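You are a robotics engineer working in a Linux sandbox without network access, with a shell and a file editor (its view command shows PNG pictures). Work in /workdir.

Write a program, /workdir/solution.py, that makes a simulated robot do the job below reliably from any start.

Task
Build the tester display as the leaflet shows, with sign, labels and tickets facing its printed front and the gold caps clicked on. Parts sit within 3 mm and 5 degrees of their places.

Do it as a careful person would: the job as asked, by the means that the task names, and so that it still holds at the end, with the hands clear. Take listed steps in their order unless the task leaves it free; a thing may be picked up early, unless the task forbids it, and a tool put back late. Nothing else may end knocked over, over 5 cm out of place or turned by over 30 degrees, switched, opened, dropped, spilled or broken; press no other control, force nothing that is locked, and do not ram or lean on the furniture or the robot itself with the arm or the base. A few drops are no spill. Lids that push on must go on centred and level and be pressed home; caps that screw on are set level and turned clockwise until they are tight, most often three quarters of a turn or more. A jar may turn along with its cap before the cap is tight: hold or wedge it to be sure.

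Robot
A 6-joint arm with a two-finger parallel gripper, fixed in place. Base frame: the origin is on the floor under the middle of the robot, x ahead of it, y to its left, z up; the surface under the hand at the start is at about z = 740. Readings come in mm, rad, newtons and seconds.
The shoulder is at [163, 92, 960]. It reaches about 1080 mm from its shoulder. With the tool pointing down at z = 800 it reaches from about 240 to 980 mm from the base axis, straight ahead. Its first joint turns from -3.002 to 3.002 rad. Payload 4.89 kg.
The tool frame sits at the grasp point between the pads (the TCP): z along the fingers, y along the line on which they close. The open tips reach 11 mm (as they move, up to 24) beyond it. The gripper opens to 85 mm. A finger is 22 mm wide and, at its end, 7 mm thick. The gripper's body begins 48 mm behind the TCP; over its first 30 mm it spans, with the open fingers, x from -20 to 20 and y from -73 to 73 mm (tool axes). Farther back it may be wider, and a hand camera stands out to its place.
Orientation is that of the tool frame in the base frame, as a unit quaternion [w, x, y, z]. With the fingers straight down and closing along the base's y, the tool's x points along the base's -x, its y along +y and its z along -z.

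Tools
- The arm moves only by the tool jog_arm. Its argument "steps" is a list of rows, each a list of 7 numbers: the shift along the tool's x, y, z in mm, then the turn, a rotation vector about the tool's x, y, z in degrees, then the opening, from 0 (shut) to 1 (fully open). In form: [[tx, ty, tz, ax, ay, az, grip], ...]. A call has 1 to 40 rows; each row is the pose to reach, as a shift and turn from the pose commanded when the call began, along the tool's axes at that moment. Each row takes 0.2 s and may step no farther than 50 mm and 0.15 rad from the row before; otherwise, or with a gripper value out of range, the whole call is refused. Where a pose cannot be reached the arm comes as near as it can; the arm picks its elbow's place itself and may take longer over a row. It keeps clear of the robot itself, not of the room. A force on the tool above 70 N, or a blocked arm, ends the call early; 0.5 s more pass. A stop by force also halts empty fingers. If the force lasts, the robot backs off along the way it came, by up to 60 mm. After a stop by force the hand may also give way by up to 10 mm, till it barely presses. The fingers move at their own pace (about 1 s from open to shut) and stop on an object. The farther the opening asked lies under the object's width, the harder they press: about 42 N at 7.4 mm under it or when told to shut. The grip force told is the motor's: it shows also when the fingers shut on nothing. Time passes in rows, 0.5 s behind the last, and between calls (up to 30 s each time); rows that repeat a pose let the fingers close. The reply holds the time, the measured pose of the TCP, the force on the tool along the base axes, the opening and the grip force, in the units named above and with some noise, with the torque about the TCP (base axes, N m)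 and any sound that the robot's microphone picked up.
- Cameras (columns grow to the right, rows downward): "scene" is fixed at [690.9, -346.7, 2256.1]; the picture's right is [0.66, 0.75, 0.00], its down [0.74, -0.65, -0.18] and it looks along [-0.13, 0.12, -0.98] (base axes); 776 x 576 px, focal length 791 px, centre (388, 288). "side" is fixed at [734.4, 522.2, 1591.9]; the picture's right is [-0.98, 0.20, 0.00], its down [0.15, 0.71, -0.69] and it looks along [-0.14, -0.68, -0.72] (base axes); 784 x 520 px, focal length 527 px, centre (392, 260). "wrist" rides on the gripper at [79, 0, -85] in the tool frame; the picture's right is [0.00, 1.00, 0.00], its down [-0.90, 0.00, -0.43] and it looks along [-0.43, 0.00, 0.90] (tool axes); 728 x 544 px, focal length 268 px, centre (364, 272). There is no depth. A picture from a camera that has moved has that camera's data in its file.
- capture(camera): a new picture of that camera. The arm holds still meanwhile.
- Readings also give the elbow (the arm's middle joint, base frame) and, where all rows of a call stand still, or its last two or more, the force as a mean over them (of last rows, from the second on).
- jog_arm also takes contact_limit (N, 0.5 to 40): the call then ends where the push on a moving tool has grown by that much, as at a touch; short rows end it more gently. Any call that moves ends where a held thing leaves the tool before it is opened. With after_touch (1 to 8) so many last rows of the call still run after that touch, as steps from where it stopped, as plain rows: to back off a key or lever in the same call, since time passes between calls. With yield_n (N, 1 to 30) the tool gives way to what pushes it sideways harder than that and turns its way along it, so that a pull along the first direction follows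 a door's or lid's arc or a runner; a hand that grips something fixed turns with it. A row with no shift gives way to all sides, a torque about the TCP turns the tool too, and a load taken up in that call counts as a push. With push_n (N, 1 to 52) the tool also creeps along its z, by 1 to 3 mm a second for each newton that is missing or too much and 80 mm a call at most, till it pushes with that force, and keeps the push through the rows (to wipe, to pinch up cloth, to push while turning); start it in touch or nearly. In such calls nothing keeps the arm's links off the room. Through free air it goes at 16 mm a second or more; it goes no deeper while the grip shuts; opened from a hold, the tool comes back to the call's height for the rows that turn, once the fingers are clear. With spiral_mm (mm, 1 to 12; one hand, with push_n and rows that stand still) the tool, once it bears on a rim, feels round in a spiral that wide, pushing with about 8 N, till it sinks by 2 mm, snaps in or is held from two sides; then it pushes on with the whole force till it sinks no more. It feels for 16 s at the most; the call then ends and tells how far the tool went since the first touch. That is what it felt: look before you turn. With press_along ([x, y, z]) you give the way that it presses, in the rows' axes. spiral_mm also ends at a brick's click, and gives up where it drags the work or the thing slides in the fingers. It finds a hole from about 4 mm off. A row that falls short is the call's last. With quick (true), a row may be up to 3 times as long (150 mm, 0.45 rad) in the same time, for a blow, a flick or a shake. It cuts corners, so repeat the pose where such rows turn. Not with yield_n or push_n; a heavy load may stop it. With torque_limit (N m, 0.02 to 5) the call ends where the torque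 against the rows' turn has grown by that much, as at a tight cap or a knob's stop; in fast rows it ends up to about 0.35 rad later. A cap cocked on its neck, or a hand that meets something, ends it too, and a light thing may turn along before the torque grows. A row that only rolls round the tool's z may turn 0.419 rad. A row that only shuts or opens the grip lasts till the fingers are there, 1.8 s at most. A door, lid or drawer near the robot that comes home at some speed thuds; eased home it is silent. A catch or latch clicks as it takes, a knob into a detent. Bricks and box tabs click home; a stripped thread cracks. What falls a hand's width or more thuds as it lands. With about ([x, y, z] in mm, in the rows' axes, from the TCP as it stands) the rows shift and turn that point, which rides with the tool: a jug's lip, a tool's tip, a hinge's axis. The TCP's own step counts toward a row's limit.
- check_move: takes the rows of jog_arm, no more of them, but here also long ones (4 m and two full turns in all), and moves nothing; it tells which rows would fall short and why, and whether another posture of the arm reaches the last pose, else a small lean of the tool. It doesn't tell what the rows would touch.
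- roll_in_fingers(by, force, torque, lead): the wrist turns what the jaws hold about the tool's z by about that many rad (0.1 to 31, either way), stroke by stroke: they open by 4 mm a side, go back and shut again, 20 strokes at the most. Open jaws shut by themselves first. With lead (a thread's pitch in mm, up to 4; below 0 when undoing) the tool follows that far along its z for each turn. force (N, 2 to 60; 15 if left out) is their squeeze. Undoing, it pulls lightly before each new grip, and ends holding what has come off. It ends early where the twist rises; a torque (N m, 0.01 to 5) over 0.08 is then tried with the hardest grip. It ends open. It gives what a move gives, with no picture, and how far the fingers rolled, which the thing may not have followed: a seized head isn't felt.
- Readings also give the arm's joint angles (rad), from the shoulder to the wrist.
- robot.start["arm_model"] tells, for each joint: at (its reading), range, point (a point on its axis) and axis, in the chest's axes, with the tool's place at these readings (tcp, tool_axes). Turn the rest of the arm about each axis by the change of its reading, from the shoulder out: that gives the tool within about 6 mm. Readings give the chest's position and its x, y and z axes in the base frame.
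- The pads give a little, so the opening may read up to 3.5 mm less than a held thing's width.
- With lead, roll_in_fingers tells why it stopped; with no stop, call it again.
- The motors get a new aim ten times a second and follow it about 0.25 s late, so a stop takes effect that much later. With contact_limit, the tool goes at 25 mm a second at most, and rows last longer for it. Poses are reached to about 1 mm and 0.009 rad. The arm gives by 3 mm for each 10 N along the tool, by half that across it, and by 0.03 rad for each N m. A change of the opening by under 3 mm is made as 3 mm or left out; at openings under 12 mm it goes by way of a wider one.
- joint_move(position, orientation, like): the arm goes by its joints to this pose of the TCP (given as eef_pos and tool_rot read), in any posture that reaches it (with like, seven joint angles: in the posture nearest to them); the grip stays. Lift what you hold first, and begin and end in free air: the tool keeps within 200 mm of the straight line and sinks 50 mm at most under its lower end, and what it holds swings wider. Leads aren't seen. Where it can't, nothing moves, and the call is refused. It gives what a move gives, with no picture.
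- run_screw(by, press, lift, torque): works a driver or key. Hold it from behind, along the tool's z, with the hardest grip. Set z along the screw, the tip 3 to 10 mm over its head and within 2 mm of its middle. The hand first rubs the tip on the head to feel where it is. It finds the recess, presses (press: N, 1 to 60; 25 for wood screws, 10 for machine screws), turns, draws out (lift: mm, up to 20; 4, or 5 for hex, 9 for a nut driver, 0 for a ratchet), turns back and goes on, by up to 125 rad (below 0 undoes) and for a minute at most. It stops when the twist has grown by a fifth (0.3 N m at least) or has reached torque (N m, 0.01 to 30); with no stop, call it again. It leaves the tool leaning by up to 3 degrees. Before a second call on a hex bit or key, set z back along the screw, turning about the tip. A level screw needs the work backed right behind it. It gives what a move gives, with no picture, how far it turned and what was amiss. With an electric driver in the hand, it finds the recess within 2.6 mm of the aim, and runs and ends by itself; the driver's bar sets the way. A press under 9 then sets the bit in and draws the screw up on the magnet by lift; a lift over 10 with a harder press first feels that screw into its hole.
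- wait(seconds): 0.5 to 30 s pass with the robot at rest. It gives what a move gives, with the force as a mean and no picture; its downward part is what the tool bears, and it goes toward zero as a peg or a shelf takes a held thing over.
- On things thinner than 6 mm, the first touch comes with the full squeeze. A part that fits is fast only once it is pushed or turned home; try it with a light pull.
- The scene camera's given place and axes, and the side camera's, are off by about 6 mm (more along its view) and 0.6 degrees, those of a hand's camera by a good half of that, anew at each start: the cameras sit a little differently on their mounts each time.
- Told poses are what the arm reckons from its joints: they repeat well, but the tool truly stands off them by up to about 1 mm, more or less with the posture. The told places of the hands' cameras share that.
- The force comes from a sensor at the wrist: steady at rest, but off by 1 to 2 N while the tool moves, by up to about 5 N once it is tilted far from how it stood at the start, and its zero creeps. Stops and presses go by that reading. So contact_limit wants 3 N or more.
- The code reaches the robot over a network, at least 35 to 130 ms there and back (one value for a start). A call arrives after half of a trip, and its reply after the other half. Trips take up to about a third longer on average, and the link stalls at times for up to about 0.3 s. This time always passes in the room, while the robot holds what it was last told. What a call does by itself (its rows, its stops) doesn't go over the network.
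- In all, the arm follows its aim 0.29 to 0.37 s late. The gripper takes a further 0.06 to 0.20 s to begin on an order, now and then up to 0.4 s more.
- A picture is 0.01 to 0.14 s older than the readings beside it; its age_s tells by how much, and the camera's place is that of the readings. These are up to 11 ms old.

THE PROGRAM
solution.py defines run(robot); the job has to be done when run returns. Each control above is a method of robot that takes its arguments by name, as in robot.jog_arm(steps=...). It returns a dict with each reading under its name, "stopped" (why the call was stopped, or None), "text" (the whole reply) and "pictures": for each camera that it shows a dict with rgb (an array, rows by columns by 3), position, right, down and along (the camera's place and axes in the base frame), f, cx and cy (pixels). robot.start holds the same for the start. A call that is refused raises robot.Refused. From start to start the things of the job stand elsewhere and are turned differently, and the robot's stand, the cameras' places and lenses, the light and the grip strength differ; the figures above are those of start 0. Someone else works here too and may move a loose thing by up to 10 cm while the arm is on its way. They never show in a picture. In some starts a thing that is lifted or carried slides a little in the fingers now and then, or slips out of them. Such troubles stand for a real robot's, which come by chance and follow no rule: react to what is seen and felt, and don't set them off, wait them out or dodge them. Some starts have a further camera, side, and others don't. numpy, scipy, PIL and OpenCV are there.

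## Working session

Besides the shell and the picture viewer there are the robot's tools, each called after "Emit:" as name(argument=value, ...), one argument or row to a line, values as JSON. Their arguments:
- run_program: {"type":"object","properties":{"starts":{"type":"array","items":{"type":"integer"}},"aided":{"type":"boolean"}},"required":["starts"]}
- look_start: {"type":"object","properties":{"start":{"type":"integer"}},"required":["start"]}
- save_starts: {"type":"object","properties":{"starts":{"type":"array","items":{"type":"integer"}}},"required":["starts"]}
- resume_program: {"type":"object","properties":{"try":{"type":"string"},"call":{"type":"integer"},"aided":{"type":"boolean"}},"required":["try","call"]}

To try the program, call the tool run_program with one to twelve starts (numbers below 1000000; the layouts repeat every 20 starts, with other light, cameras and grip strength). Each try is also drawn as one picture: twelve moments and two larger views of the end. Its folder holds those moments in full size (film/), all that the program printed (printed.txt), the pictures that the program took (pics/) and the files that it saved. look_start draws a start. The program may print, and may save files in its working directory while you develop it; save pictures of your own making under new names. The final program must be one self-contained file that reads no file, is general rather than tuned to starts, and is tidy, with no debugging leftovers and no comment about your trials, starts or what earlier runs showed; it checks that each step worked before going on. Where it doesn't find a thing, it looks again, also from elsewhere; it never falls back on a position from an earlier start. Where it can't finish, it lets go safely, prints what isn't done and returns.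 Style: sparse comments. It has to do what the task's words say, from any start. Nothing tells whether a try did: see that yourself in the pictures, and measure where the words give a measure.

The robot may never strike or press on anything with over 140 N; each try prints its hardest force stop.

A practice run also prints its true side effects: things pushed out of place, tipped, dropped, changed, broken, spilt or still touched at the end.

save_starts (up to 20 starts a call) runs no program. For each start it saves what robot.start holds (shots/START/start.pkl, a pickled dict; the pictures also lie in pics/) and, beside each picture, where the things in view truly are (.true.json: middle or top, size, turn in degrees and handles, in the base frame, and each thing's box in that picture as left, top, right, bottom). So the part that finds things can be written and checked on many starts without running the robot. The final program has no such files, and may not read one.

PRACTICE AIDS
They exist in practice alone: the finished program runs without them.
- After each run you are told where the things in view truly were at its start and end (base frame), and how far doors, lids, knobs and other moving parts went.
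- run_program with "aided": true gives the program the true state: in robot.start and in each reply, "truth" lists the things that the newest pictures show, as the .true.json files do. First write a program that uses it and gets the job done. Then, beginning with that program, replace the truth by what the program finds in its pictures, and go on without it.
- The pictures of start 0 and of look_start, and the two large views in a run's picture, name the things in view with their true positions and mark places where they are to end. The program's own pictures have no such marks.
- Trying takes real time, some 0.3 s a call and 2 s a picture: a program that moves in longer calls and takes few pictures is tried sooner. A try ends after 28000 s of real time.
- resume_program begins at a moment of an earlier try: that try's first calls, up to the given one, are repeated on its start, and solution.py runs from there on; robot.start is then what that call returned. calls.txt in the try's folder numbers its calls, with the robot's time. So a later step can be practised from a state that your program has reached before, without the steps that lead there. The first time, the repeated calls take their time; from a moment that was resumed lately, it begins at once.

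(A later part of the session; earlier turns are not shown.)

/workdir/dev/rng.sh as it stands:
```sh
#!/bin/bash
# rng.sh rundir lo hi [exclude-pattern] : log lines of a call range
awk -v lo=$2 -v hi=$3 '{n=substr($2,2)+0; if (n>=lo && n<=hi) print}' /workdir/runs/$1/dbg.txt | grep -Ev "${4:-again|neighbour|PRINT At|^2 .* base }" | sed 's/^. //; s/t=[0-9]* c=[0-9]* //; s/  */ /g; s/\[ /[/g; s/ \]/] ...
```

```bash
cd /workdir; grep -n "TICKET" -A9 dev/p2.py | sed -n 1,60p; cat dev/inject5.py | head -50
```

```text
6:POST_X, POST_Y, SUPPORT_X, SHELF_Y, POT_Y, TICKET_Y = 107.5, 71.0, 118.0, 21.0, -41.0, -78.0
7-POT_XS, TESTER_XS = (-96.0, -32.0, 32.0, 96.0), (-81.0, -27.0, 27.0, 81.0)
8-POST_TOP, GROOVE, SHOULDER, SHELF_TOP = 210.0, 60.0, 66.0, 18.0
9-LABEL_HALF_ANGLE, LABEL_HEIGHTS = 52.0, np.arange(19.0, 56.0, 1.5)
10-LID_WORDS = {"green": ("sage", 22.8, 9.6), "blue": ("almond", 29.1, 6.6), "brown": ("shea", 26.1, 10.5)}
11-
12-
13-class Plate(Shape):
14-    """A white board with slots (x, y, width, depth) and round wells (x, y, radius) in its top."""
15-
--
103:             + [(x, TICKET_Y, 40.8, 3.5) for x in POT_XS[:3]], [(x, POT_Y, 21.8) for x in POT_XS])
104-MAT = Shape([block(*MAT_SIZE, -MAT_THICKNESS, 0)], [rectangle(*MAT_SIZE, 0, hole=True, spacing=10)],
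105-            bright=True)
106-RACK_FLOOR = 4.0
107-
108-POST_WIDTHS = {0: 20, 180: 20, 90: 18, -90: 18}
109-POST = Kind(post_shape(), spots([0], [0], range(40, 205, 20)), POST_WIDTHS, [(0, 194, 15)],
110-            rack=(64, 46, 22), play=(2.6, 2.6), pinches=[(shift(z=z), POST_WIDTHS) for z in (185, 160, 130)],
111-            twins=tuple(itertools.product((0, 180), (0, 180, 90, -90))))
112-SIGN = Kind(Shape([block(206, 3, 0, 58), block(184, 3, 58, 88)],
--
152:TICKET = Kind(Shape([block(40, 3, 0, 27.8)],
153-                    [prism([(-19.9, 0, 0), (19.9, 0, 0), (19.9, 0, 27.7), (-19.9, 0, 27.7)],
154-                           (0, 1.5, 0))]),
155-              spots([-16, -8, 0, 8, 16], [0], [24]), {0: 40, 180: 40}, [(0, 20, 6)], (12, 8),
156-              rack=(84, 36, 11), squeeze=3, twins=FOUR_WAYS, search=(0.45, 0.9), play=(7, 0),
157-              pinches=[(shift(z=z), {0: 40, 180: 40}) for z in (22, 25, 14)] + [end_to_end(13.9, 27.8)])
158-
159-# Hue, its tolerance, and the range of saturation.
160-COLOURS = {"mat": (211, 25, 0.10, 0.42), "wood": (26, 9, 0.40, 0.90), "sign": (156, 20, 0.22, 1),
161-           "gold": (42, 8, 0.45, 1), "pink": (340, 18, 0.33, 1), "teal": (179, 14, 0.36, 1),
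--
231:    tickets = [Part(f"{colour} ticket", TICKET, colour, shift(x, TICKET_Y, -8), 8) for colour, x in creams]
232-    return [*posts, sign, *caps, *supports, shelf, *testers, *pots, cup, *tickets]
233-
234-
MAX_CALLS = 1500
INJECT = {
 140: [('left post', 0.82), ('pink tester', 0.71), ('purple tester', 0.62), ('green pot', 0.7)],
 141: [('right post', 0.57), ('pink tester', 0.62), ('teal tester', 0.97), ('blue pot', 0.81), ('blue ticket', 0.53)],
 142: [('sign', 0.58), ('pink tester', 0.91), ('purple tester', 0.75), ('brown pot', 0.75)],
 143: [('left cap', 0.74), ('orange tester', 0.81), ('purple tester', 0.7), ('steel cup', 0.9), ('green ticket', 0.44)],
 144: [('right cap', 0.74), ('pink tester', 0.93), ('purple tester', 0.92), ('green pot', 0.56)],
 145: [('left support', 0.76), ('pink tester', 0.79), ('purple tester', 0.76), ('blue pot', 0.63), ('brown ticket', 0.58)],
 146: [('right support', 0.82), ('pink tester', 0.86), ('teal tester', 0.77), ('brown pot', 0.87)],
 147: [('shelf', 0.45), ('pink tester', 0.9), ('purple tester', 0.79), ('steel cup', 0.75), ('blue ticket', 0.53)],
 148: [('left support', 0.31), ('pink tester', 0.91), ('purple tester', 0.74), ('green pot', 0.93)],
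 149: [('right support', 0.56), ('pink tester', 0.81), ('purple tester', 0.69), ('blue pot', 0.85), ('green ticket', 0.77)],
 150: [('shelf', 0.74), ('teal tester', 0.84), ('purple tester', 0.64), ('brown pot', 0.83)],
 151: [('sign', 0.71), ('pink tester', 0.9), ('purple tester', 0.67), ('steel cup', 0.71), ('brown ticket', 0.84)],
}
```

```bash
cd /workdir; dev/rng.sh 032_start151 790 860 | cut -c1-170 | head -40; echo; dev/rng.sh 032_start143 1195 1275 | cut -c1-170 | head -50
```

```text
#790 jog 1 {} [0.08 0.05 -0.29 -0.08 0.03 0.07] [1.20 0.20 0.40] 50.50 0.10 None 
#791 jog 1 {} [0.01 -0.02 -0.39 -0.08 0.03 0.07] [1.30 0.60 0.60] 40.00 20.60 None 
#791 gripped 40.00 [1.30 0.60 0.60] [0.27 -0.01 -0.42 -0.11 0.04 0.1]
#792 jog 6 {} [0. 0 0. 0 0. 0.] [2.20 -0.40 0.90] 36.50 0.10 stopped in row 6: the held thing left the tool; the commanded pose is now the measured on
#793 jog 4 {} [0. 0 0. 0 0. 0.] [2.20 -0.50 0.70] 36.50 0.10 None 
#793 TROUBLE a move stopped (stopped in row 6: the held thing left the tool; the commanded pose is now the measured one)
#794 jog 4 {} [0. 0 0. 0 0. 0.] [2.30 -0.20 0.60] 36.50 0.00 None 
#795 jog 3 {'contact_limit': 10} [0.07 0.35 0 0. 0 0.] [1.50 -0.30 0.10] 36.50 0.00 None 
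#796 jog 1 {} [0. 0.28 0.1 -0.11 0.04 -0.] [1.50 -0.30 -0.10] 85.30 0.00 None 
#796 travel 0.12 85 9 [330. -30.7 318.85] [18.00 18.00]
#797 jog 9 {} [0.05 -0.02 -0.08 0.06 -0.15 -0.04] [1.70 0.10 -0.10] 85.30 0.10 None 
#798 travel 0.12 85 9 [110. -30.7 318.85] [18.00 18.00]
#799 jog 9 {} [-0.02 0.1 -0.48 0.21 -0.09 -0.04] [1.40 0.00 -0.20] 85.30 0.00 None 
#800 travel 0.12 85 9 [-110. -30.7 318.85] [18.00 18.00]
#801 jog 9 {} [-0.17 0.72 -0.68 -0.17 0.19 0.06] [0.70 -0.20 0.20] 85.30 0.00 None 
#802 travel 0.12 85 8 [-330. -30.7 318.85] [18.00 18.00]
#803 jog 8 {} [0.04 -0.29 -0.58 -0.17 0.19 0.06] [1.00 0.00 0.30] 85.30 0.10 None 
#804 travel 0.12 85 6 [-270. -179.14 325.74] [18.00 18.00]
#805 jog 6 {} [-0.38 -0.23 -0.36 -0.26 -0.02 0.02] [2.30 -1.70 0.80] 85.30 0.10 None 
#806 travel 0.12 85 10 [0 -179.14 325.74] [18.00 18.00]
#807 jog 10 {} [0.06 0.01 -0.45 -0.34 0.11 -0.07] [2.70 -1.20 0.00] 85.30 0.00 None 
#808 travel 0.12 85 10 [270. -179.14 325.74] [18.00 18.00]
#809 jog 10 {} [-0.34 -0.24 -1.15 0.1 0.21 0.05] [2.20 -1.70 -0.10] 85.30 0.10 None 
#810 located green ticket [299.06 -126.82 3.99 0 0. -0.21] 0.83
#810 marks green ticket 0.00 0.00
#810 blobs [[0.25 [-366. 197. -3.]]]
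#810 travel 0.12 85 21 [298.41 -126.82 117.73] [18.00 18.00]
#811 jog 21 {} [-0.18 0.35 0.22 -0.15 -0.04 -0.09] [2.30 0.70 0.10] 85.30 0.10 None 
#812 travel 0.12 85 20 [299.06 -127.47 117.73] [18.00 18.00]
#813 jog 20 {} [-0.59 -0.68 0.57 0.11 -0.02 0.06] [2.40 -1.90 0.60] 85.30 0.10 None 
#814 travel 0.12 85 9 [299.06 -63.14 94.79] [18.00 18.00]
#815 jog 9 {} [-0.78 -0.03 -0.27 0.21 -0.17 0.26] [1.10 1.00 0.70] 85.30 0.00 None 
#816 travel 0.12 85 28 [299.71 -126.82 117.73] [18.00 18.00]
#817 jog 28 {} [0.28 0.07 -0.27 -0.09 -0.03 0.16] [0.10 -0.60 1.50] 85.30 0.10 None 
#818 likely 1 [0.1] 6.49 [266.57 -397.1 770.46]
#818 fit 2.09 0.99 -0.03 -4.35
#818 fit 2.10 0.91 -0.06 -4.36
#818 fit 177.91 1.01 -0.04 -4.25
#818 fit 177.91 0.91 -0.02 -4.25
#818 fit 2.08 1.00 -0.03 -4.36

#1195 jog 28 {} [0.05 0.14 -0.29 0.04 0.02 0.12] [0.40 2.70 -1.20] 85.20 0.00 None 
#1196 likely 0 [1.13] 90.00 [411.51 -333.72 750.55]
#1196 likely 1 [1.13] 84.88 [411.39 -333.74 750.72]
#1196 likely 1 [1.08] 80.22 [411.34 -333.7 751.66]
#1196 fit 89.77 0.95 0.89 0.15
#1196 fit 89.77 0.87 0.85 0.15
#1196 fit 90.26 0.96 0.85 0.14
#1196 fit 90.26 0.92 0.87 0.14
#1196 fit 89.73 0.95 0.89 0.14
#1196 fit 89.74 0.87 0.85 0.14
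#1196 fit 90.28 0.95 0.85 0.14
#1196 fit 90.27 0.92 0.87 0.14
#1196 fit 89.71 0.95 0.89 0.14
#1196 fit 89.71 0.87 0.85 0.14
#1196 fit 90.29 0.95 0.85 0.14
#1196 fit 90.29 0.92 0.87 0.14
#1196 searched green ticket [151.41 -68.36 1.82] 89.77 0.95
#1196 marks green ticket 0.00 -0.08
#1197 jog 1 {} [0.04 0.11 -0.22 0.03 0.02 0.09] [0.60 2.70 -1.40] 85.20 0.00 None 
#1197 no plan green ticket 1
#1197 plan green ticket width 40 slants 37.50 52.50 yaw -0.06 goal None [299. -125. 4. 0 0 -0.] 29.28
#1197 plan green ticket width 40 slants 0.00 0.00 yaw 0.00 goal 0 [-102. -12. 18. 0 0 -0.] 0.15
#1198 jog 1 {} [0.04 0.11 -0.22 0.03 0.02 0.09] [0.40 2.90 -0.90] 52.40 0.10 None 
#1198 travel 0.12 85 22 [151.12 -84.61 44.07] [18.00 18.00]
#1199 jog 22 {} [-0.23 0.14 0.15 -0.18 0.07 0.03] [0.00 2.10 -2.00] 52.40 0.10 None 
#1200 hover [-0.28 0 -0.58 0 0.15 0.] 0.96
#1200 marks green ticket 0.00 -0.11
#1201 jog 1 {} [0.18 -0.12 0.09 -0.09 0.07 0.15] [0.30 1.90 -1.80] 52.40 0.10 None 
#1202 jog 9 {'contact_limit': 6} [0.39 -0.24 -0.3 -0.02 0.15 0.1] [0.60 1.70 -1.20] 52.40 0.20 stopped in row 9: the force on the tool changed by as m
#1202 touched 0.62 True 1.50 [0.60 1.70 -1.20]
#1203 jog 1 {} [0.77 -0.06 0.04 -0.16 -0.05 0.06] [0.40 1.90 -2.20] 52.40 0.10 None 
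#1204 jog 1 {} [0.28 -0.5 0.38 -0.12 -0.03 0.05] [0.40 1.70 -2.40] 52.40 0.00 None 
#1205 jog 1 {} [0.13 -0.83 0.49 -0.12 -0.03 0.05] [0.40 1.80 -2.50] 52.40 0.00 None 
#1206 jog 1 {} [0.11 0.18 0.39 -0.05 0.08 0.13] [0.20 1.70 -2.80] 52.40 0.00 None 
#1207 jog 1 {} [-0.04 -0.32 -0.38 -0.12 -0.03 0.05] [0.60 1.90 -2.00] 40.00 17.70 None 
#1207 gripped 40.00 [0.60 1.90 -2.00] [-0.25 0.37 -0.84 -0.16 -0.05 0.06]
#1208 jog 6 {} [0.27 -0.36 0.38 -0.12 -0.03 0.05] [0.30 2.20 -3.10] 40.00 18.20 None 
#1208 travel 0.12 85 24 [298.63 -102.81 61.25] [18.00 18.00]
#1209 jog 24 {} [0.73 -0.13 -0.59 -0.14 0.05 -0.02] [-1.30 0.90 0.20] 40.00 17.50 None 
#1210 in hand [-0.36 0.26 -0.29 -0.01 1.03 -0.03] [0.91 0.83 0.84 -0.08 -0.10 -0.12 0.87 0.75] 40.00
#1211 jog 1 {} [-0.03 -0.01 0.44 0.04 0.14 0.19] [-1.50 0.80 0.40] 40.00 17.90 None 
#1212 jog 4 {'contact_limit': 4} [-0.08 -0.15 0.12 0.03 0.1 0.14] [-1.20 1.10 0.20] 40.00 18.10 None 
#1213 jog 1 {} [0 -0.15 0.06 0.04 0.14 0.19] [-1.30 1.10 -0.10] 40.00 18.20 None 
#1214 jog 12 {'contact_limit': 4} [-0.11 -0.32 -0.14 0.03 0.1 0.14] [-1.30 1.30 0.80] 40.00 18.00 stopped in row 10: the force on the tool changed by 
#1214 descent [-0.00 -0.00] 0.21 [-1.30 1.30 0.80] None
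#1214 set down 0.21
#1215 jog 1 {} [-0.15 -0.4 -0.19 0.03 0.1 0.14] [-1.30 0.80 0.00] 48.00 0.10 None 
#1216 jog 4 {} [0.38 -0.34 -0.17 0.03 0.1 0.14] [-1.50 1.10 -0.20] 48.00 0.00 None 
#1216 travel 0.12 85 37 [297.93 -125.5 117.87] [13.06 18.00]
#1217 jog 37 {} [0.54 0.79 0.01 -0.37 -0.12 -0.19] [-1.00 -0.10 -1.20] 48.00 0.10 None 
```

```bash
cd /workdir; sed -n 20,100p dev/p2.py | head -0; sed -n 158,234p dev/p2.py; cat dev/show.py
```

```text
# Hue, its tolerance, and the range of saturation.
COLOURS = {"mat": (211, 25, 0.10, 0.42), "wood": (26, 9, 0.40, 0.90), "sign": (156, 20, 0.22, 1),
           "gold": (42, 8, 0.45, 1), "pink": (340, 18, 0.33, 1), "teal": (179, 14, 0.36, 1),
           "orange": (28, 9, 0.62, 1), "purple": (268, 20, 0.30, 1), "green": (118, 26, 0.20, 1),
           "blue": (220, 12, 0.45, 1), "brown": (18, 9, 0.28, 0.85), "steel": (0, 999, -1, 0.16),
           "white": (0, 999, -1, 0.09), "dark": (0, 999, -1, 1)}
BRIGHTNESS = {"steel": (25, 160), "white": (90, 999), "dark": (-1, 35)}


@dataclass(eq=False)
class Part:
    """A part, its place on the base, how deep it sinks in there, and the parts that take it."""
    name: str
    kind: Kind
    colour: str
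    place: np.ndarray
    depth: float
    hosts: tuple = ()
    pose: np.ndarray = None     # None while it isn't known where it is
    home: np.ndarray = None     # where it stood in its rack
    last_seen: np.ndarray = None
    misses: tuple = ()          # tool poses in which the fingers failed to get it
    doubted: bool = False
    done: bool = False
    clicked: bool = False
    flaw: str = None

    @property
    def colours(self):
        return list(dict.fromkeys([self.colour] + [colour for colour, _ in self.kind.prints]))

    @property
    def own_colours(self):
        return (self.colour, "white") if self.kind is SIGN else (self.colour,)

    @property
    def fallen(self):
        return tilt(self.pose) > 20

    def at_home(self, pose):
        return self.home is not None and norm((pose - self.home)[:3, 3]) < 6 and tilt(pose) < 8

    def veil(self, pose):
        """The height under which it shows no outline: a standing cup mirrors what it stands on."""
        return pose[2, 3] + 35 if self.kind is CUP and tilt(pose) < 20 else -np.inf

    def lose(self, pose=None):
        self.last_seen = apply(self.pose if pose is None else pose, self.kind.shape.middle)
        self.pose = None

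    def solids(self):
        return [solid.at(self.pose) for solid in self.kind.shape.bulk]


def leaflet():
    """The parts in the order of the leaflet's steps 2 to 9; step 1 is the base."""
    sides = (("left", -1), ("right", 1))
    post_foot = support_foot = -18.0
    post_top, shelf_foot = post_foot + POST_TOP, support_foot + SHOULDER
    posts = [Part(f"{side} post", POST, "wood", standing((s * POST_X, POST_Y, post_foot), 90 + 90 * s),
                  -post_foot) for side, s in sides]
    sign = Part("sign", SIGN, "sign", shift(0, POST_Y, post_top - GROOVE), GROOVE, posts)
    caps = [Part(f"{side} cap", CAP, "gold", shift(s * POST_X, POST_Y, post_top), 9, [post])
            for (side, s), post in zip(sides, posts)]
    supports = [Part(f"{side} support", SUPPORT, "wood", shift(s * SUPPORT_X, SHELF_Y, support_foot),
                     -support_foot) for side, s in sides]
    shelf = Part("shelf", SHELF, "white", shift(0, SHELF_Y, shelf_foot), 20, supports)
    testers = [Part(f"{colour} tester", TESTER, colour, shift(x, SHELF_Y, shelf_foot + SHELF_TOP - 12),
                    12, [shelf]) for colour, x in zip(("pink", "teal", "orange", "purple"), TESTER_XS)]
    creams = list(zip(("green", "blue", "brown"), POT_XS))
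    pots = [Part(f"{colour} pot", POT, colour, shift(x, POT_Y, -8), 8) for colour, x in creams]
    cup = Part("steel cup", CUP, "steel", shift(POT_XS[3], POT_Y, -8), 8)
    tickets = [Part(f"{colour} ticket", TICKET, colour, shift(x, TICKET_Y, -8), 8) for colour, x in creams]
    return [*posts, sign, *caps, *supports, shelf, *testers, *pots, cup, *tickets]


"""show.py run/start n n n ... [name=part] : montage of saved views (nearest at or before n), with the truth of a part"""
exec(open('dev/h.py').read())
r=sys.argv[1]; A=[a for a in sys.argv[2:] if a.isdigit()]; names=[a for a in sys.argv[2:] if not a.isdigit()]
N=sorted(int(os.path.basename(f)[:4]) for f in glob.glob(rundir(r)+'/views/*.pkl')); ims=[]
b=bench_of(r,'before_left_post'); W=int(os.environ.get('W',480)); C=int(os.environ.get('C',3))
for a in A:
    n=max(k for k in N if k<=int(a)); v=view_at(r,n); im=cv2.resize(u8(v),(W,W*3//4),interpolation=cv2.INTER_AREA)
    cv2.putText(im,str(n),(5,20),0,0.7,(255,0,0),2); ims.append(im)
    f=rundir(r)+f'/truth/{n:04d}.pkl'
    for t in pickle.load(open(f,'rb')) if os.path.exists(f) else []:
        if any(x in t['name'] for x in names): print(n,t['name'],'mat',apply(inv(b.mat),t['centre']).round(1),'yaw',round(wrap(t['yaw']-heading(b.mat))),'tilt',t['tilt'],'tcp',apply(inv(b.mat),v.tool[:3,3]).round())
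ims+=[ims[0]*0]*(-len(ims)%C)
cv2.imwrite('/tmp/a.png',np.vstack([np.hstack(ims[i:i+C]) for i in range(0,len(ims),C)])[...,::-1])
```

```bash
cd /workdir; export OMP_NUM_THREADS=1 OPENBLAS_NUM_THREADS=1; W=520 python3 dev/show.py 32/143 1191 1193 1200 1219 1221 1223 "green ticket" | cut -c1-150
```

```text
(no output)
```

View /tmp/a.png

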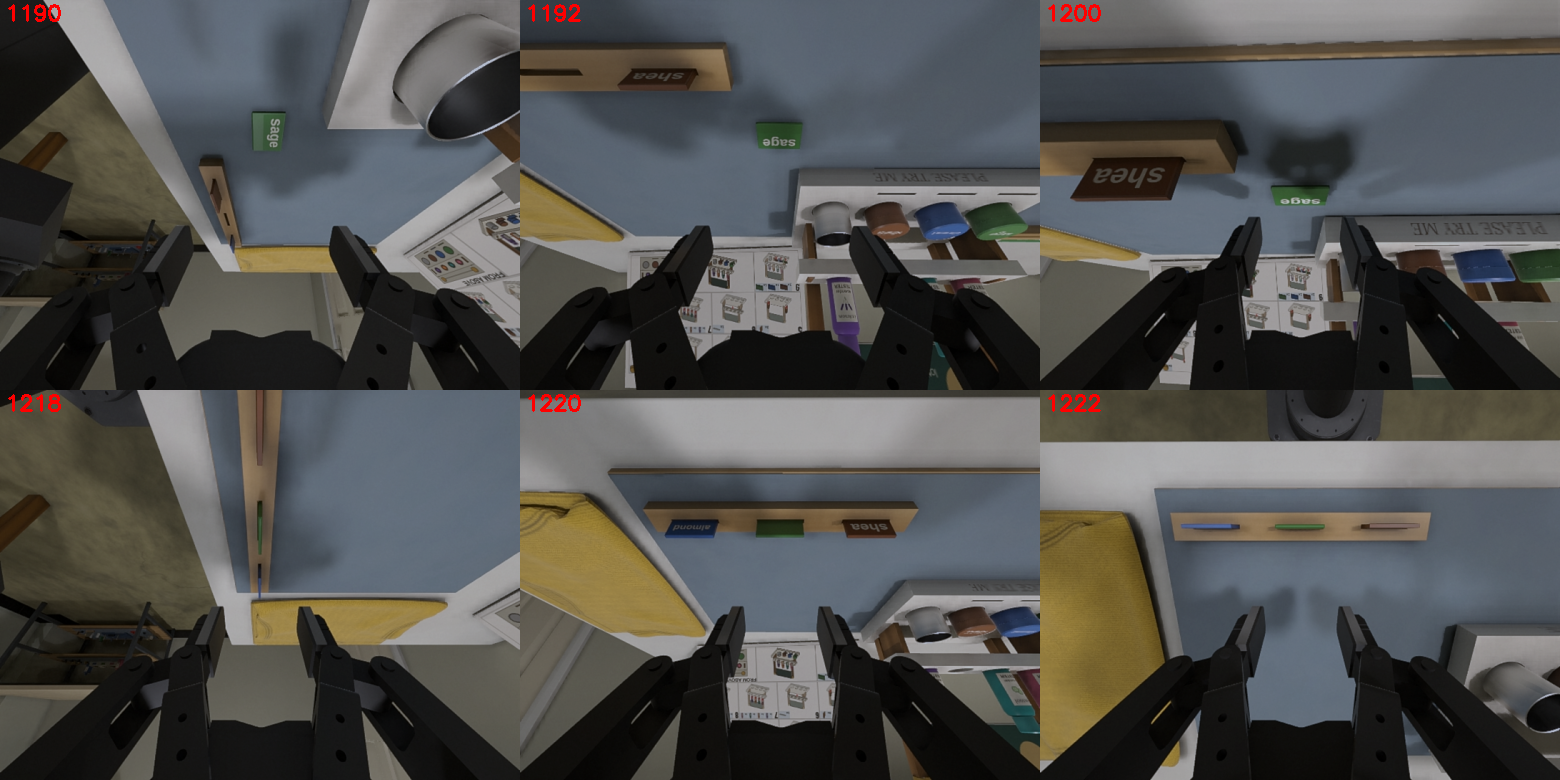

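```bash
cd /workdir; sed -n 175,441p dev/p5.py
```

```text
        return self.look_from([(point, distance, *turning) for turning in turns])


class Surveyor(Bench):
    """Finds the mat, the base and the parts, and the hand camera's true place."""

    def find_mat(self):
        for _ in range(4):
            picture = self.robot.capture(camera="scene")["pictures"]["scene"]
            self.mat = find_mat([View(picture)], self.arm.pose[:3, 3])
            if self.mat is not None:
                if self.mat[:3, 1] @ (self.mat[:3, 3] - self.arm.shoulder) < 0:
                    self.mat = self.mat @ turn(z=180)
                return
            inward = unit((self.arm.shoulder - self.arm.aim[:3, 3]) * (1, 1, 0))
            self.arm.glide(shift(*40 * inward + 50 * UP) @ self.arm.aim)
        raise Trouble("the mat isn't to be seen")

    def find_base(self, views):
        """The base's rough pose; views gains closer ones."""
        for _ in range(2):
            base = find_plate(BASE, views, self.mat, BASE_THICKNESS, 0.25)
            middle = (self.mat if base is None else base)[:3, 3]
            views += self.look_from([(middle, 340, 90), (middle, 340, -90)])
            if base is not None:
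                return standing(middle, heading(base))
        raise Trouble("the base isn't to be seen")

    def calibrate(self, views, span):
        fits = [fit(BASE, self.base, [view], (span, span, 0.7 * span, 0, 0, span / 8), (20, 20, 9, 1, 1, 2),
                    blockers=self.things(BASE)) for view in views]
        good = [(view, pose) for view, (pose, share) in zip(views, fits) if share > 0.5]
        dbg("calibration shares", [share for _, share in fits])  #dbg
        if len(good) < 3:
            raise Trouble("the base isn't seen well enough")
        self.error, self.base = calibrate(*zip(*good), self.base)
        dbg("calibration", untwist(self.error), untwist(self.base))  #dbg
        self.mat[2, 3] = self.base[2, 3] - BASE_THICKNESS
        for view in views:
            view.camera = view.told @ self.error

    def survey(self):
        self.surveyed, self.base = False, None
        for part in self.parts:
            part.pose = part.home = None
        self.find_mat()
        views = self.overview()
        self.base = self.find_base(views)
        self.calibrate(views, 12)
        self.mat, _ = fit(MAT, self.mat, views, (40, 40, 0, 0, 0, 4), (50, 50, 0, 0, 0, 5),
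                          blockers=self.things())
        self.leaflet = find_leaflet(views, self.mat)
        order = (SHELF, POST, SIGN, TESTER, SUPPORT, POT, CAP, TICKET, CUP)
        for part in sorted(self.parts, key=lambda p: order.index(p.kind)):
            pose, score = self.locate(part, views)
            part.pose = pose if score > 0.42 else None
        self.surveyed = all(part.pose is not None for part in self.parts if part.kind is POST)
        middle = self.base[:3, 3]
        views += self.look_from([(middle, 200, -90), (middle, 230, 0, 25), (middle, 190, 0, -10),
                                 (middle, 200, 90), (middle, 220, 170, -15)])
        self.calibrate(views, 3)
        for part in self.standing_about():
            part.pose = self.facing(part, self.refit(part, part.pose, views, 2)[0], views)
            if part.kind.rack:
                part.home = standing(part.pose[:3, 3], heading(part.pose))
        self.find_missing(views)
        self.surveyed = True

    def survey_again(self):
        """Looks whether the base and the loose parts are still where they were, and finds them if not."""
        views = self.overview()
        try:
            self.follow_base(views)
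        except Trouble:
            self.move_base(self.find_base(views))
            self.follow_base(views, 6)
        for part in self.standing_about():
            if not part.done:
                pose, score = self.rate(part, part.pose, views, 3)
                dbg("again", part.name, score, level=1 + (score > 0.7))  #dbg
                if score < 0.55 or norm((pose - part.pose)[:3, 3]) > 3:
                    part.lose()
        self.find_missing(views)

    def find_missing(self, views):
        for part in self.parts:
            if part.pose is None:
                part.pose = self.search(part, views)
        if any(part.pose is None for part in self.parts):
            views = views + self.overview(next(self.asides))
            for part in self.parts:
                if part.pose is None:
                    part.pose = self.search(part, views)

    def move_base(self, base):
        for part in self.parts:
            if part.done:
                part.pose = base @ inv(self.base) @ part.pose
        self.base = base

    def follow_base(self, views, span=3):
        hiding = self.held.solids() if self.held else []
        base, share = fit(BASE, self.base, views, (span, span, 0, 0, 0, span / 6), (5, 5, 1, 0, 0, 1),
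                          blockers=self.things(BASE) + hiding)
        dbg("base", untwist(inv(self.base) @ base), share, level=1 + (share > 0.8))  #dbg
        covered = any(part.pose is None for part in self.parts if part.kind in (SIGN, SHELF))
        if share < (0.33 if covered else 0.5):
            raise Trouble("the base isn't where it was")
        self.move_base(base)

    def refit(self, part, pose, views, span):
        """A loose part's pose and the share of its outline that is borne out."""
        kind, askew = part.kind, tilt(pose) > 3
        yaw = 0 if kind.round and tilt(pose) < 8 else 10
        loose = np.array([30, 30, 0.6, 0, 0, yaw])
        spans = np.array([span, span, 0, 0, 0, min(span, yaw, 6)])
        racked = kind.rack and tilt(pose) < 8
        if kind is SIGN and racked:
            loose[3], spans[3] = 3, 4 * (span < 6)
        elif len(views) > 2 and askew:
            loose[2:5] = 4, 8, 8
        axes = standing(apply(pose, kind.shape.middle * (tilt(pose) > 20)), heading(pose))
        pose, share = fit(kind.shape, pose, views, spans, loose, axes,
                          blockers=self.things(part) + ([] if racked else self.racks()),
                          floor=self.mat[2, 3] + kind.rack[2] + 1 if racked else part.veil(pose))
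        return self.rested(part, pose), share

    def rested(self, part, pose):
        """The pose of a fallen part, put right on the surface that it lies on."""
        if tilt(pose) < 20:
            return pose
        shape, up = part.kind.shape, pose[2, :3]
        if norm(up - up.round()) * shape.radius < 1.5 and not part.kind.round:
            pose = pose @ shift(*shape.middle) @ turn(*np.degrees(np.cross(up.round(), up))) @ shift(*-shape.middle)
        air = gap(apply(pose, shape.skin), self.grounds(), 9)
        return raised(pose, -air * (abs(air) < 2))

    def rate(self, part, guess, views, span):
        pose, share = self.refit(part, guess, views, span)
        return pose, share * min(1.0, 0.4 + colour_share(part, pose, views, self.things(part)))

    def guesses(self, part, views):
        """Poses in which a part may be standing on the mat or in its rack."""
        kind, others = part.kind, self.things(part)
        if kind is SHELF:
            levels = (0, BASE_THICKNESS) if self.surveyed else (0,)
            return [find_plate(kind.shape, views, self.mat, level, 0.0, others) for level in levels]
        poses = [pose for pose in colour_peaks(kind, part.colour, views, self.mat)
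                 if gap(apply(pose, [(0, 0, 12)]), others, 9) > 6
                 and sum(view.shows(apply(pose, kind.core), others).mean() > 0.6 for view in views) > 1][:8]
        if kind is SIGN:
            poses += [pose @ shift(y=-2) @ turn(x=-3) for pose in poses]
        if kind is POT:
            for pose in list(poses):
                on_mat = apply(inv(self.mat), pose[:3, 3])
                over = np.abs(on_mat[:2]) - np.array(MAT_SIZE) / 2
                if over.max() > -5:
                    out = np.sign(on_mat) * np.r_[over == over.max(), 0]
                    poses.append(pose @ shift(*-5 * out - 4 * UP) @ turn(*14 * np.cross(UP, out)))
                    poses.append(raised(pose, -MAT_THICKNESS))
        return poses

    def locate(self, part, views):
        """The pose of a part that stands upright, and how well the views bear it out."""
        pose, score = None, 0.0
        for guess in self.guesses(part, views):
            if guess is not None and score < 0.85:
                pose, score = max((pose, score), self.rate(part, guess, views, 9), key=lambda f: f[1])
        dbg("located", part.name, None if pose is None else untwist(inv(self.mat) @ pose), score)  #dbg
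        return None if pose is None else self.facing(part, pose, views), score

    def alike(self, part):
        """For each of a part's colours the other things that may show it."""
        table = [(3000, 1000, -10, -9, 0, s * (MAT_SIZE[1] / 2 + 498)) for s in (-1, 1)]
        table += [(1000, 3000, -10, -9, s * (MAT_SIZE[0] / 2 + 498)) for s in (-1, 1)]
        small = self.things(part, BASE, self.part_of(SHELF))
        others = {"white": self.things(part) + [block(*piece).at(self.mat) for piece in table],
                  "wood": small + self.racks(), "gold": small + self.cloths()}
        return {colour: [solid.at(np.eye(4), 1) for solid in others.get(colour, small)]
                for colour in part.colours}

    def scrutinise(self, part, views, around):
        """The pose of a part that lies in any way around a point, and how well close views bear it out."""
        kind, about = part.kind, self.things(part) + self.racks()
        under = circle(kind.shape.radius, 0)[:, :3] + around * (1, 1, 0)
        floor = next(z for z in self.mat[2, 3] + np.arange(-10, 30) if self.clear_of_ground(under + z * UP).max() > 0)
        likeness = Likeness(part, views, self.alike(part), about, around, floor - 1)
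        twins = np.array([kind.twin(*twin) for twin in kind.twins])
        swing = 180 / kind.shape.radius
        span = np.array([1.5, 1.5, 1.5 + kind.shape.height / 40, swing, swing, 0 if kind.round else 2])

        def judged(pose, handicap, span):
            pose, share = fit(kind.shape, pose, views, span, 2 * span, pose @ shift(*kind.shape.middle),
                              blockers=about, floor=part.veil(pose))
            skin = apply(pose, kind.shape.skin)
            colours = likeness.colours(pose[None, :3, :3], apply(pose, [kind.shape.middle]), None)[0]
            share += np.clip(marks(part, pose, views, about), -0.1, 0.1)
            dbg("  fit", tilt(pose), share, colours, gap(skin, about + self.floors(), 9), level=2)  #dbg
            rests = gap(skin, about + self.floors(), 9) < 4 and self.clear_of_ground(skin).min() > -3
            return (rests * (share + colours / 2 - handicap), pose,
                    share * min(1.0, (1 if part.at_home(pose) else 0.5) + 1.5 * colours))

        guesses = [(pose, 0.04 * tipping) for tipping in (0, 1) for pose in likeness.likely_poses(twins, tipping)]
        guesses += [] if part.pose is None else [(part.pose, 0)]
        found = [judged(pose @ twin, handicap, span) for (pose, handicap), twin in itertools.product(guesses, twins)]
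        found.sort(key=lambda f: -f[0])
        found += [judged(pose, 0.04, 2.5 * span) for _, pose, share in found[:2] if share < 0.75]
        worth, pose, share = max(found, key=lambda f: f[0], default=(0, None, 0))
        if worth <= 0:
            return None, 0.0
        if tilt(pose) < 3:
            pose = standing(pose[:3, 3], heading(pose))
        dbg("searched", part.name, apply(inv(self.mat) @ pose, kind.shape.middle), tilt(pose), share)  #dbg
        return self.rested(part, self.facing(part, pose, views)), share

    def look_closely(self, part, point):
        views, part.doubted = self.look_round(point, 150 + part.kind.shape.radius), True
        dbg_state(self, "searched " + part.name, middle=point, close=len(views))  #dbg
        return self.scrutinise(part, views, point) if len(views) > 1 else (None, 0.0)

    def whereabouts(self, part, views):
        """Places at which a part's colour shows in views from afar, the likeliest first."""
        alike = self.alike(part)
        hiding = self.grounds() + self.room()
        hiding += [solid.at(np.eye(4), 2) for solid in self.things(part, BASE) + self.racks()]
        floors = self.grounds() + self.racks()
        floors += [solid for other in self.standing_about() if other.kind is SHELF for solid in other.solids()]
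        images = [np.max([evidence(view, colour, alike[colour]) for colour in part.own_colours], axis=0)
                  for view in views]
        near = self.base[:3, 3] if part.last_seen is None else part.last_seen
        return blobs(part.kind.shape, views, images, self.mat, hiding, floors, near)

    def search(self, part, views):
        """The pose of a part that may stand or lie anywhere, or None."""
        upright, score = self.locate(part, views)
        places = self.whereabouts(part, views)[:3]
        if score > 0.42:
            part.pose = upright
            places.insert(0, apply(upright, part.kind.shape.middle))
        if part.last_seen is not None:
            places.append(np.r_[part.last_seen[:2], self.base[2, 3]])
        best = (upright, score - 0.1)
        for i, place in enumerate(places):
            if all(norm(place - other) > 0.6 * part.kind.shape.radius for other in places[:i]):
                best = max(best, self.look_closely(part, place), key=lambda found: found[1])
                if best[1] > 0.66:
                    break
        return best[0] if best[1] > 0.55 else None

    def facing(self, part, pose, views):
        """A part's pose, turned as its groove or its print shows."""
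        kind, others = part.kind, self.things(part)
        if kind is TESTER and tilt(pose) < 20:
            return pose @ turn(z=label_turn(pose, views, others))
        if kind is POT and tilt(pose) < 20:
            for view in sorted(views, key=lambda v: norm(v.camera[:3, 3] - pose[:3, 3])):
                angle = lettering_turn(part, pose, view)
                if angle is not None:
                    return pose @ turn(z=angle)
        if kind.round:
            return pose
        near = [view for view in views if kind is POST or norm(view.camera[:3, 3] - pose[:3, 3]) < 260]
        front, back = (marks(part, pose @ turn(z=spin), near, others) for spin in (0, 180))
        dbg("marks", part.name, front, back, level=1 + (front > back - 0.02))  #dbg
        return pose @ turn(z=180) if back > front + 0.09 else pose
```

```bash
cd /workdir; grep -n "^def \|^class " dev/p3.py; sed -n '/^def marks/,/^def [a-z_]*(/p' dev/p3.py; sed -n '/^def lettering_turn/,/^def [a-z_]*(/p' dev/p3.py; sed -n '/^class Kind/,/^def /p' dev/p2.py
```

```text
3:class View:
46:class Trace:
88:def vote(shape, pose, views, span, axes, **hidden):
110:def fit(shape, pose, views, span, loose, axes=None, **hidden):
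141:def coloured(rgb, colour):
151:def white_of(view):
158:def blur_of(view):
166:def plan_view(views, images, centre, half, cell):
178:def matches(plan, pattern, centre, cell, angles, contrast):
196:def find_mat(views, around):
210:def ink_on_paper(view):
217:def find_leaflet(views, mat):
229:def find_plate(shape, views, mat, foot, enough, blockers=()):
243:def colour_peaks(kind, colour, views, mat):
266:def colour_share(part, pose, views, blockers=()):
277:def evidence(view, colour, alike):
289:def edge_field(view):
297:def blobs(shape, views, images, mat, hiding, floors, near):
321:class Likeness:
408:def marks(part, pose, views, blockers=()):
438:def label_turn(pose, views, blockers=()):
466:def drawn(word, width, height, cell):
474:def lettering_turn(part, pose, view):
493:def calibrate(views, poses, base):
def marks(part, pose, views, blockers=()):
    """Above zero if a part's groove, mouth or print shows where the pose has it, below if it doesn't."""
    if part.kind is POST:
        points, normal = spots([10], (-6, 0, 6), POST_TOP - np.arange(10, GROOVE - 8, 3)), (1, 0, 0)
    elif part.kind in (POT, CUP):
        points, normal = spots(*[np.linspace(-10, 10, 30)] * 2, [part.kind.shape.height]), UP
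    elif part.kind is TICKET:
        points, normal = spots(np.linspace(-14, 14, 50), [-1.5], np.linspace(16, 21, 8)), (0, -1, 0)
    elif part.kind is SIGN:
        points, normal = spots(np.linspace(-70, 70, 70), [-1.5], np.linspace(25, 70, 22)), (0, -1, 0)
    else:
        return 0.0
    points, found = apply(pose, points), []
    for view in views:
        sight = view.camera[:3, 3] - points.mean(0)
        square = unit(sight) @ pose[:3, :3] @ normal
        seen = view.shows(points, blockers)
        if square > 0.3 and seen.mean() > (0.5 if part.kind in (SIGN, TICKET) else 0.999):
            rgb = view.colours(points[seen])
            if part.kind is POST:
                one, middle, other = rgb.reshape(3, -1).mean(1)
                contrast = np.log((one + other + 2) / (2 * middle + 2))
            elif part.kind is CUP:
                contrast = 0.5 - np.median(rgb) / white_of(view).mean()
            else:
                contrast = np.ptp(np.percentile(rgb.min(1) / (rgb.max(1) + 5), [25, 95]))
            found.append((contrast if part.kind is CUP else square / norm(sight), contrast))
    return max(found)[1] - 0.13 if found else 0.0


def label_turn(pose, views, blockers=()):
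def lettering_turn(part, pose, view):
    """By how much the word on a pot's lid is turned, or None if it doesn't show."""
    cell = 0.3
    x, y = grid_of((19, 19), cell)
    points = apply(pose, np.stack([x, y, 0 * x + part.kind.shape.height], -1))
    inside = np.hypot(x, y) < 17
    if not view.shows(points[inside]).all():
        return None
    rgb = view.colours(points)
    pale = cv2.GaussianBlur(rgb.min(2) / (rgb.max(2) + 5), (0, 0), 0.8)
    ink = inside * cv2.morphologyEx(pale, cv2.MORPH_TOPHAT, np.ones((19, 19)))
    word, angle = drawn(*LID_WORDS[part.colour], cell), 0.0
    for angles in (np.arange(0, 360, 4), np.arange(-4, 4.1, 0.25)):
        score, match = matches(ink, word, np.eye(4), cell, angle + angles, 0.01)[0]
        angle = heading(match)
    dbg("lettering", angle, score, level=2)  #dbg
    return angle if score > 0.7 else None


def calibrate(views, poses, base):
class Kind:
    shape: Shape
    core: np.ndarray            # points well inside it, to find it by its colour
    widths: dict                # tool yaw in its frame: width between the pads
    grips: list                 # x and height of the grip's middle, and how far the tips go beyond
    margins: tuple = (14, 12)   # how much wider the fingers open to take it and to leave it
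    rack: tuple = None          # width, depth and height of its share of the rack that it comes in
    squeeze: float = 10         # how far under its width the fingers are sent
    spins: tuple = (0,)         # the turns in which it fits its place
    leans: tuple = (0, 10, -10, 15, 20, -20, 25, -25, 30, -30, 35, -35, 40, -40)
    pinches: tuple = ()         # frames and widths at which to take it when it has fallen
    twins: tuple = ((0, 0),)    # flips and turns after which it looks much the same
    prints: tuple = ()          # other colours than its own, and the solids within which it has them
    plain: float = 0.65         # the share of its outline that a good view bears out at least
    search: tuple = (1, 1)      # how widely to feel for its hole, along its x and y
    play: tuple = (0, 0)        # how far it can lean in its hole, about its x and y

    @property
    def round(self):
        return self.shape.solids[0].round

    def twin(self, flip, spin):
        body = {POST: POST_TOP, CAP: 12}.get(self, self.shape.height)
        return shift(z=body / 2) @ turn(y=flip) @ turn(z=spin) @ shift(z=-body / 2)


def all_round(width):
```

```bash
cd /workdir; cat dev/h.py | head -60; cat dev/marks_t2.py | head -40; sed -n '/^class View/,/^def /p' dev/p3.py
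```

```text
"""offline harness: exec(open('dev/h.py').read())"""
import sys,glob,pickle,os,json,time
sys.path.insert(0,'/workdir/dev')
from mont import mont
exec(''.join(open(f).read() for f in sorted(glob.glob('/workdir/dev/p[1-9].py')))+open('/workdir/dev/tail.py').read())
LEVEL=1
def dbg(*a,level=1):
    if level<=LEVEL: print(' '.join(_fmt(x) for x in a))
def dbg_view(v): pass
def dbg_state(*a,**k): pass
def rundir(n):
    n,_,s=str(n).partition('/'); return glob.glob(f'/workdir/runs/{int(n):03d}_'+(f'start{s}' if s else '*'))[0]
def load_view(f):
    d=pickle.load(open(f,'rb')); v=View.__new__(View); v.__dict__.update(d); v.rgb=np.float32(v.rgb)
    v.blockers=[Solid(-h,h,r,p) for h,r,p in d['blockers']]; v.n=int(os.path.basename(f)[:4]); return v
def views_of(n,lo=0,hi=9999): return [load_view(f) for f in sorted(glob.glob(rundir(n)+'/views/*.pkl')) if lo<=int(os.path.basename(f)[:4])<=hi]
def view_at(n,k): return load_view(rundir(n)+f'/views/{k:04d}.pkl')
class _R: pass
def bench_of(n,name='survey',k=0):
    d=pickle.load(open(sorted(glob.glob(rundir(n)+f'/states/*{name}*.pkl'))[k],'rb')); r=_R(); r.start=d['start']; r.Refused=KeyError
    b=globals().get('Builder',Bench)(r); _load(b,d); b.P={p.name:p for p in b.parts}; return b
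def u8(v): return np.clip(v.rgb,0,255).astype(np.uint8)
def overlay(v,shape,pose,size=70,s=3,**h):
    t=Trace(v,shape,pose,1,**h); H,W=v.rgb.shape[:2]
    if size:
        c=np.median(t.pixels,0).astype(int) if len(t.pixels) else np.array([364,272]); c=np.clip(c,size,[W-size,H-size]); o=c-size
        a=u8(v)[o[1]:o[1]+2*size,o[0]:o[0]+2*size]
    else: a=u8(v); o=np.zeros(2)
    a=cv2.resize(a,None,fx=s,fy=s,interpolation=cv2.INTER_CUBIC)
    for p in ((t.pixels-o+.5)*s-.5).round().astype(int): cv2.circle(a,tuple(map(int,p)),0 if size else 1,(255,0,0),-1)
    return a
def truth0(s):
    out={}
    for f in glob.glob(f'/workdir/shots/{s%20}/pics/*.true.json'):
        for t in json.load(open(f))['things']: out[(t['name'],tuple(t['centre']))]=t
    return list(out.values())

TN={POST:'grooved post',SIGN:'header sign',SUPPORT:'shelf support',SHELF:'display shelf'}
def tname(p): return TN.get(p.kind) or {TESTER:p.colour+' tester',POT:p.colour+' cream pot',TICKET:p.colour+' name ticket'}.get(p.kind)
def compare(b,T):
    out=[]
    for p in b.parts:
        if p.pose is None: out.append(p.name+' MISSING'); continue
        c=[t for t in T if t['name']==tname(p)]
        if not c: continue
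        m=apply(p.pose,(0,0,c[0]['size'][2]/2)); t=min(c,key=lambda t:norm(m-t['centre']))
        e=m-t['centre']; y=wrap(heading(p.pose)-t['yaw'],180 if len(p.kind.spins)==2 else 360)
        out.append(f"{p.name} {norm(e[:2]):.1f}/{e[2]:.1f}/{y:.0f}"+('!!' if norm(e)>2 or abs(y)>3 else ''))
    return '; '.join(out)
exec(open('dev/h.py').read())
LEVEL=0
for r in sys.argv[1:]:
    out=[]
    for nm in ('sign','green ticket','blue ticket','brown ticket'):
        k=nm.replace(' ','_')
        st=sorted(glob.glob(rundir(r)+f'/states/*before_{k}*')); 
        if not st: continue
        n=int(os.path.basename(st[0])[:4])
        b=bench_of(r,'before_'+k); vs=views_of(r,n,n+10)[:2]
        p=b.P[nm]
        pose,share=b.refit(p,p.pose,vs,5)
        out.append(nm+' '+_fmt([marks(p,pose@p.kind.twin(*t),vs,b.things(p)) for t in p.kind.twins]))
        # seated, last views
    st=sorted(glob.glob(rundir(r)+'/states/*')); 
    print(r,'; '.join(out))
class View:
    """A picture with its camera. For the hand camera also the tool's pose and the hand's outline."""

    def __init__(self, picture):
        self.rgb = np.asarray(picture["rgb"], np.float32)
        axes = np.array([picture["right"], picture["down"], picture["along"]], float).T
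        self.told = frame(Rotation.from_matrix(axes).as_matrix(), picture["position"])
        self.camera, self.tool, self.blockers = self.told, None, []
        self.focal = picture["f"]
        self.centre = np.array([picture["cx"], picture["cy"]]) - 0.5

    def project(self, points, camera=None):
        camera = self.camera if camera is None else camera
        local = (points - camera[:3, 3]) @ camera[:3, :3]
        return local[..., :2] / np.maximum(local[..., 2:], 1e-3) * self.focal + self.centre

    def shows(self, points, blockers=(), border=4):
        pixels = self.project(points)
        size = np.array(self.rgb.shape[1::-1])
        seen = ((pixels > border) & (pixels < size - border)).all(1)
        for solid in (*self.blockers, *blockers):
            seen &= ~solid.hides(self.camera[:3, 3], points)
        return seen

    def covered(self, pixels, solids, distance=1500.0):
        """Which pixels look at one of the solids, within a distance."""
        rays = unit(np.c_[(pixels - self.centre) / self.focal, np.ones(len(pixels))])
        ends, hit = apply(self.camera, distance * rays), np.zeros(len(pixels), bool)
        for solid in solids:
            hit |= solid.hides(self.camera[:3, 3], ends)
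        return hit

    def sample(self, pixels, image=None):
        image = self.rgb if image is None else image
        flat = np.clip(pixels, -9, 9999).astype(np.float32).reshape(len(pixels), -1, 2)
        values = cv2.remap(image, flat[..., 0], flat[..., 1], cv2.INTER_LINEAR,
                           borderMode=cv2.BORDER_REPLICATE)
        return values.reshape(pixels.shape[:-1] + image.shape[2:])

    def colours(self, points):
        return self.sample(self.project(points))


class Trace:
    """The picture's edges that lie across a shape's outline, within reach pixels of it."""
    STEP = 0.25

    def __init__(self, view, shape, pose, reach, blockers=(), floor=-np.inf):
        points, tangents = shape.outline(apply(inv(pose), view.camera[:3, 3]))
        world = apply(pose, points)
        pixels = view.project(world)
        along = view.project(apply(pose, points + 0.1 * tangents)) - pixels
        depth = norm(world - view.camera[:3, 3], axis=1)
        keep = view.shows(world, blockers) & (world[:, 2] > floor)
        keep &= norm(along, axis=1) * depth / view.focal > 0.015
        self.view, self.points, self.pixels = view, points[keep], pixels[keep]
        along = unit(along[keep])
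        self.normals = np.c_[along[:, 1], -along[:, 0]]
        self.offsets = np.arange(-np.ceil(reach) - 2, np.ceil(reach) + 2.01, self.STEP)
        self.peaks = self.where = np.zeros((0, len(self.offsets)))
        if not keep.any():
            return
        across = self.pixels[:, None] + self.offsets[:, None] * self.normals[:, None]
        profile = sum(view.sample(across + k * along[:, None]) for k in (-1, 0, 1)) / 3
        slope = gaussian_filter1d(profile, 0.6 / self.STEP, axis=1, order=1) / self.STEP
        slope = slope.mean(2) if shape.bright else np.sqrt((slope ** 2).mean(2))
        before, after = np.roll(slope, 1, 1), np.roll(slope, -1, 1)
        level = np.maximum(slope - 1.5, 0)
        self.peaks = np.where((slope > before) & (slope >= after), level / (level + 3), 0)
        bend = np.minimum(before - 2 * slope + after, -1e-6)
        self.where = self.offsets + self.STEP * np.clip((before - after) / (2 * bend), -1, 1)

    def jacobian(self, pose, axes):
        """Pixels across each edge for one mm or degree of each of the six motions about axes."""
        moved = [axes @ twist(0.05 * e) @ inv(axes) @ pose for e in np.eye(6)]
        return np.stack([((self.view.project(apply(m, self.points)) - self.pixels)
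                          * self.normals).sum(1) / 0.05 for m in moved], 1)

    def nearest(self, reach):
        """Offset and strength of the likeliest edge for each sample."""
        score = self.peaks * np.exp(-(self.offsets / reach) ** 2) * (np.abs(self.offsets) < 1.5 * reach)
        rows, best = np.arange(len(score)), score.argmax(1)
        return self.where[rows, best], self.peaks[rows, best] * (score[rows, best] > 0)


def vote(shape, pose, views, span, axes, **hidden):
```

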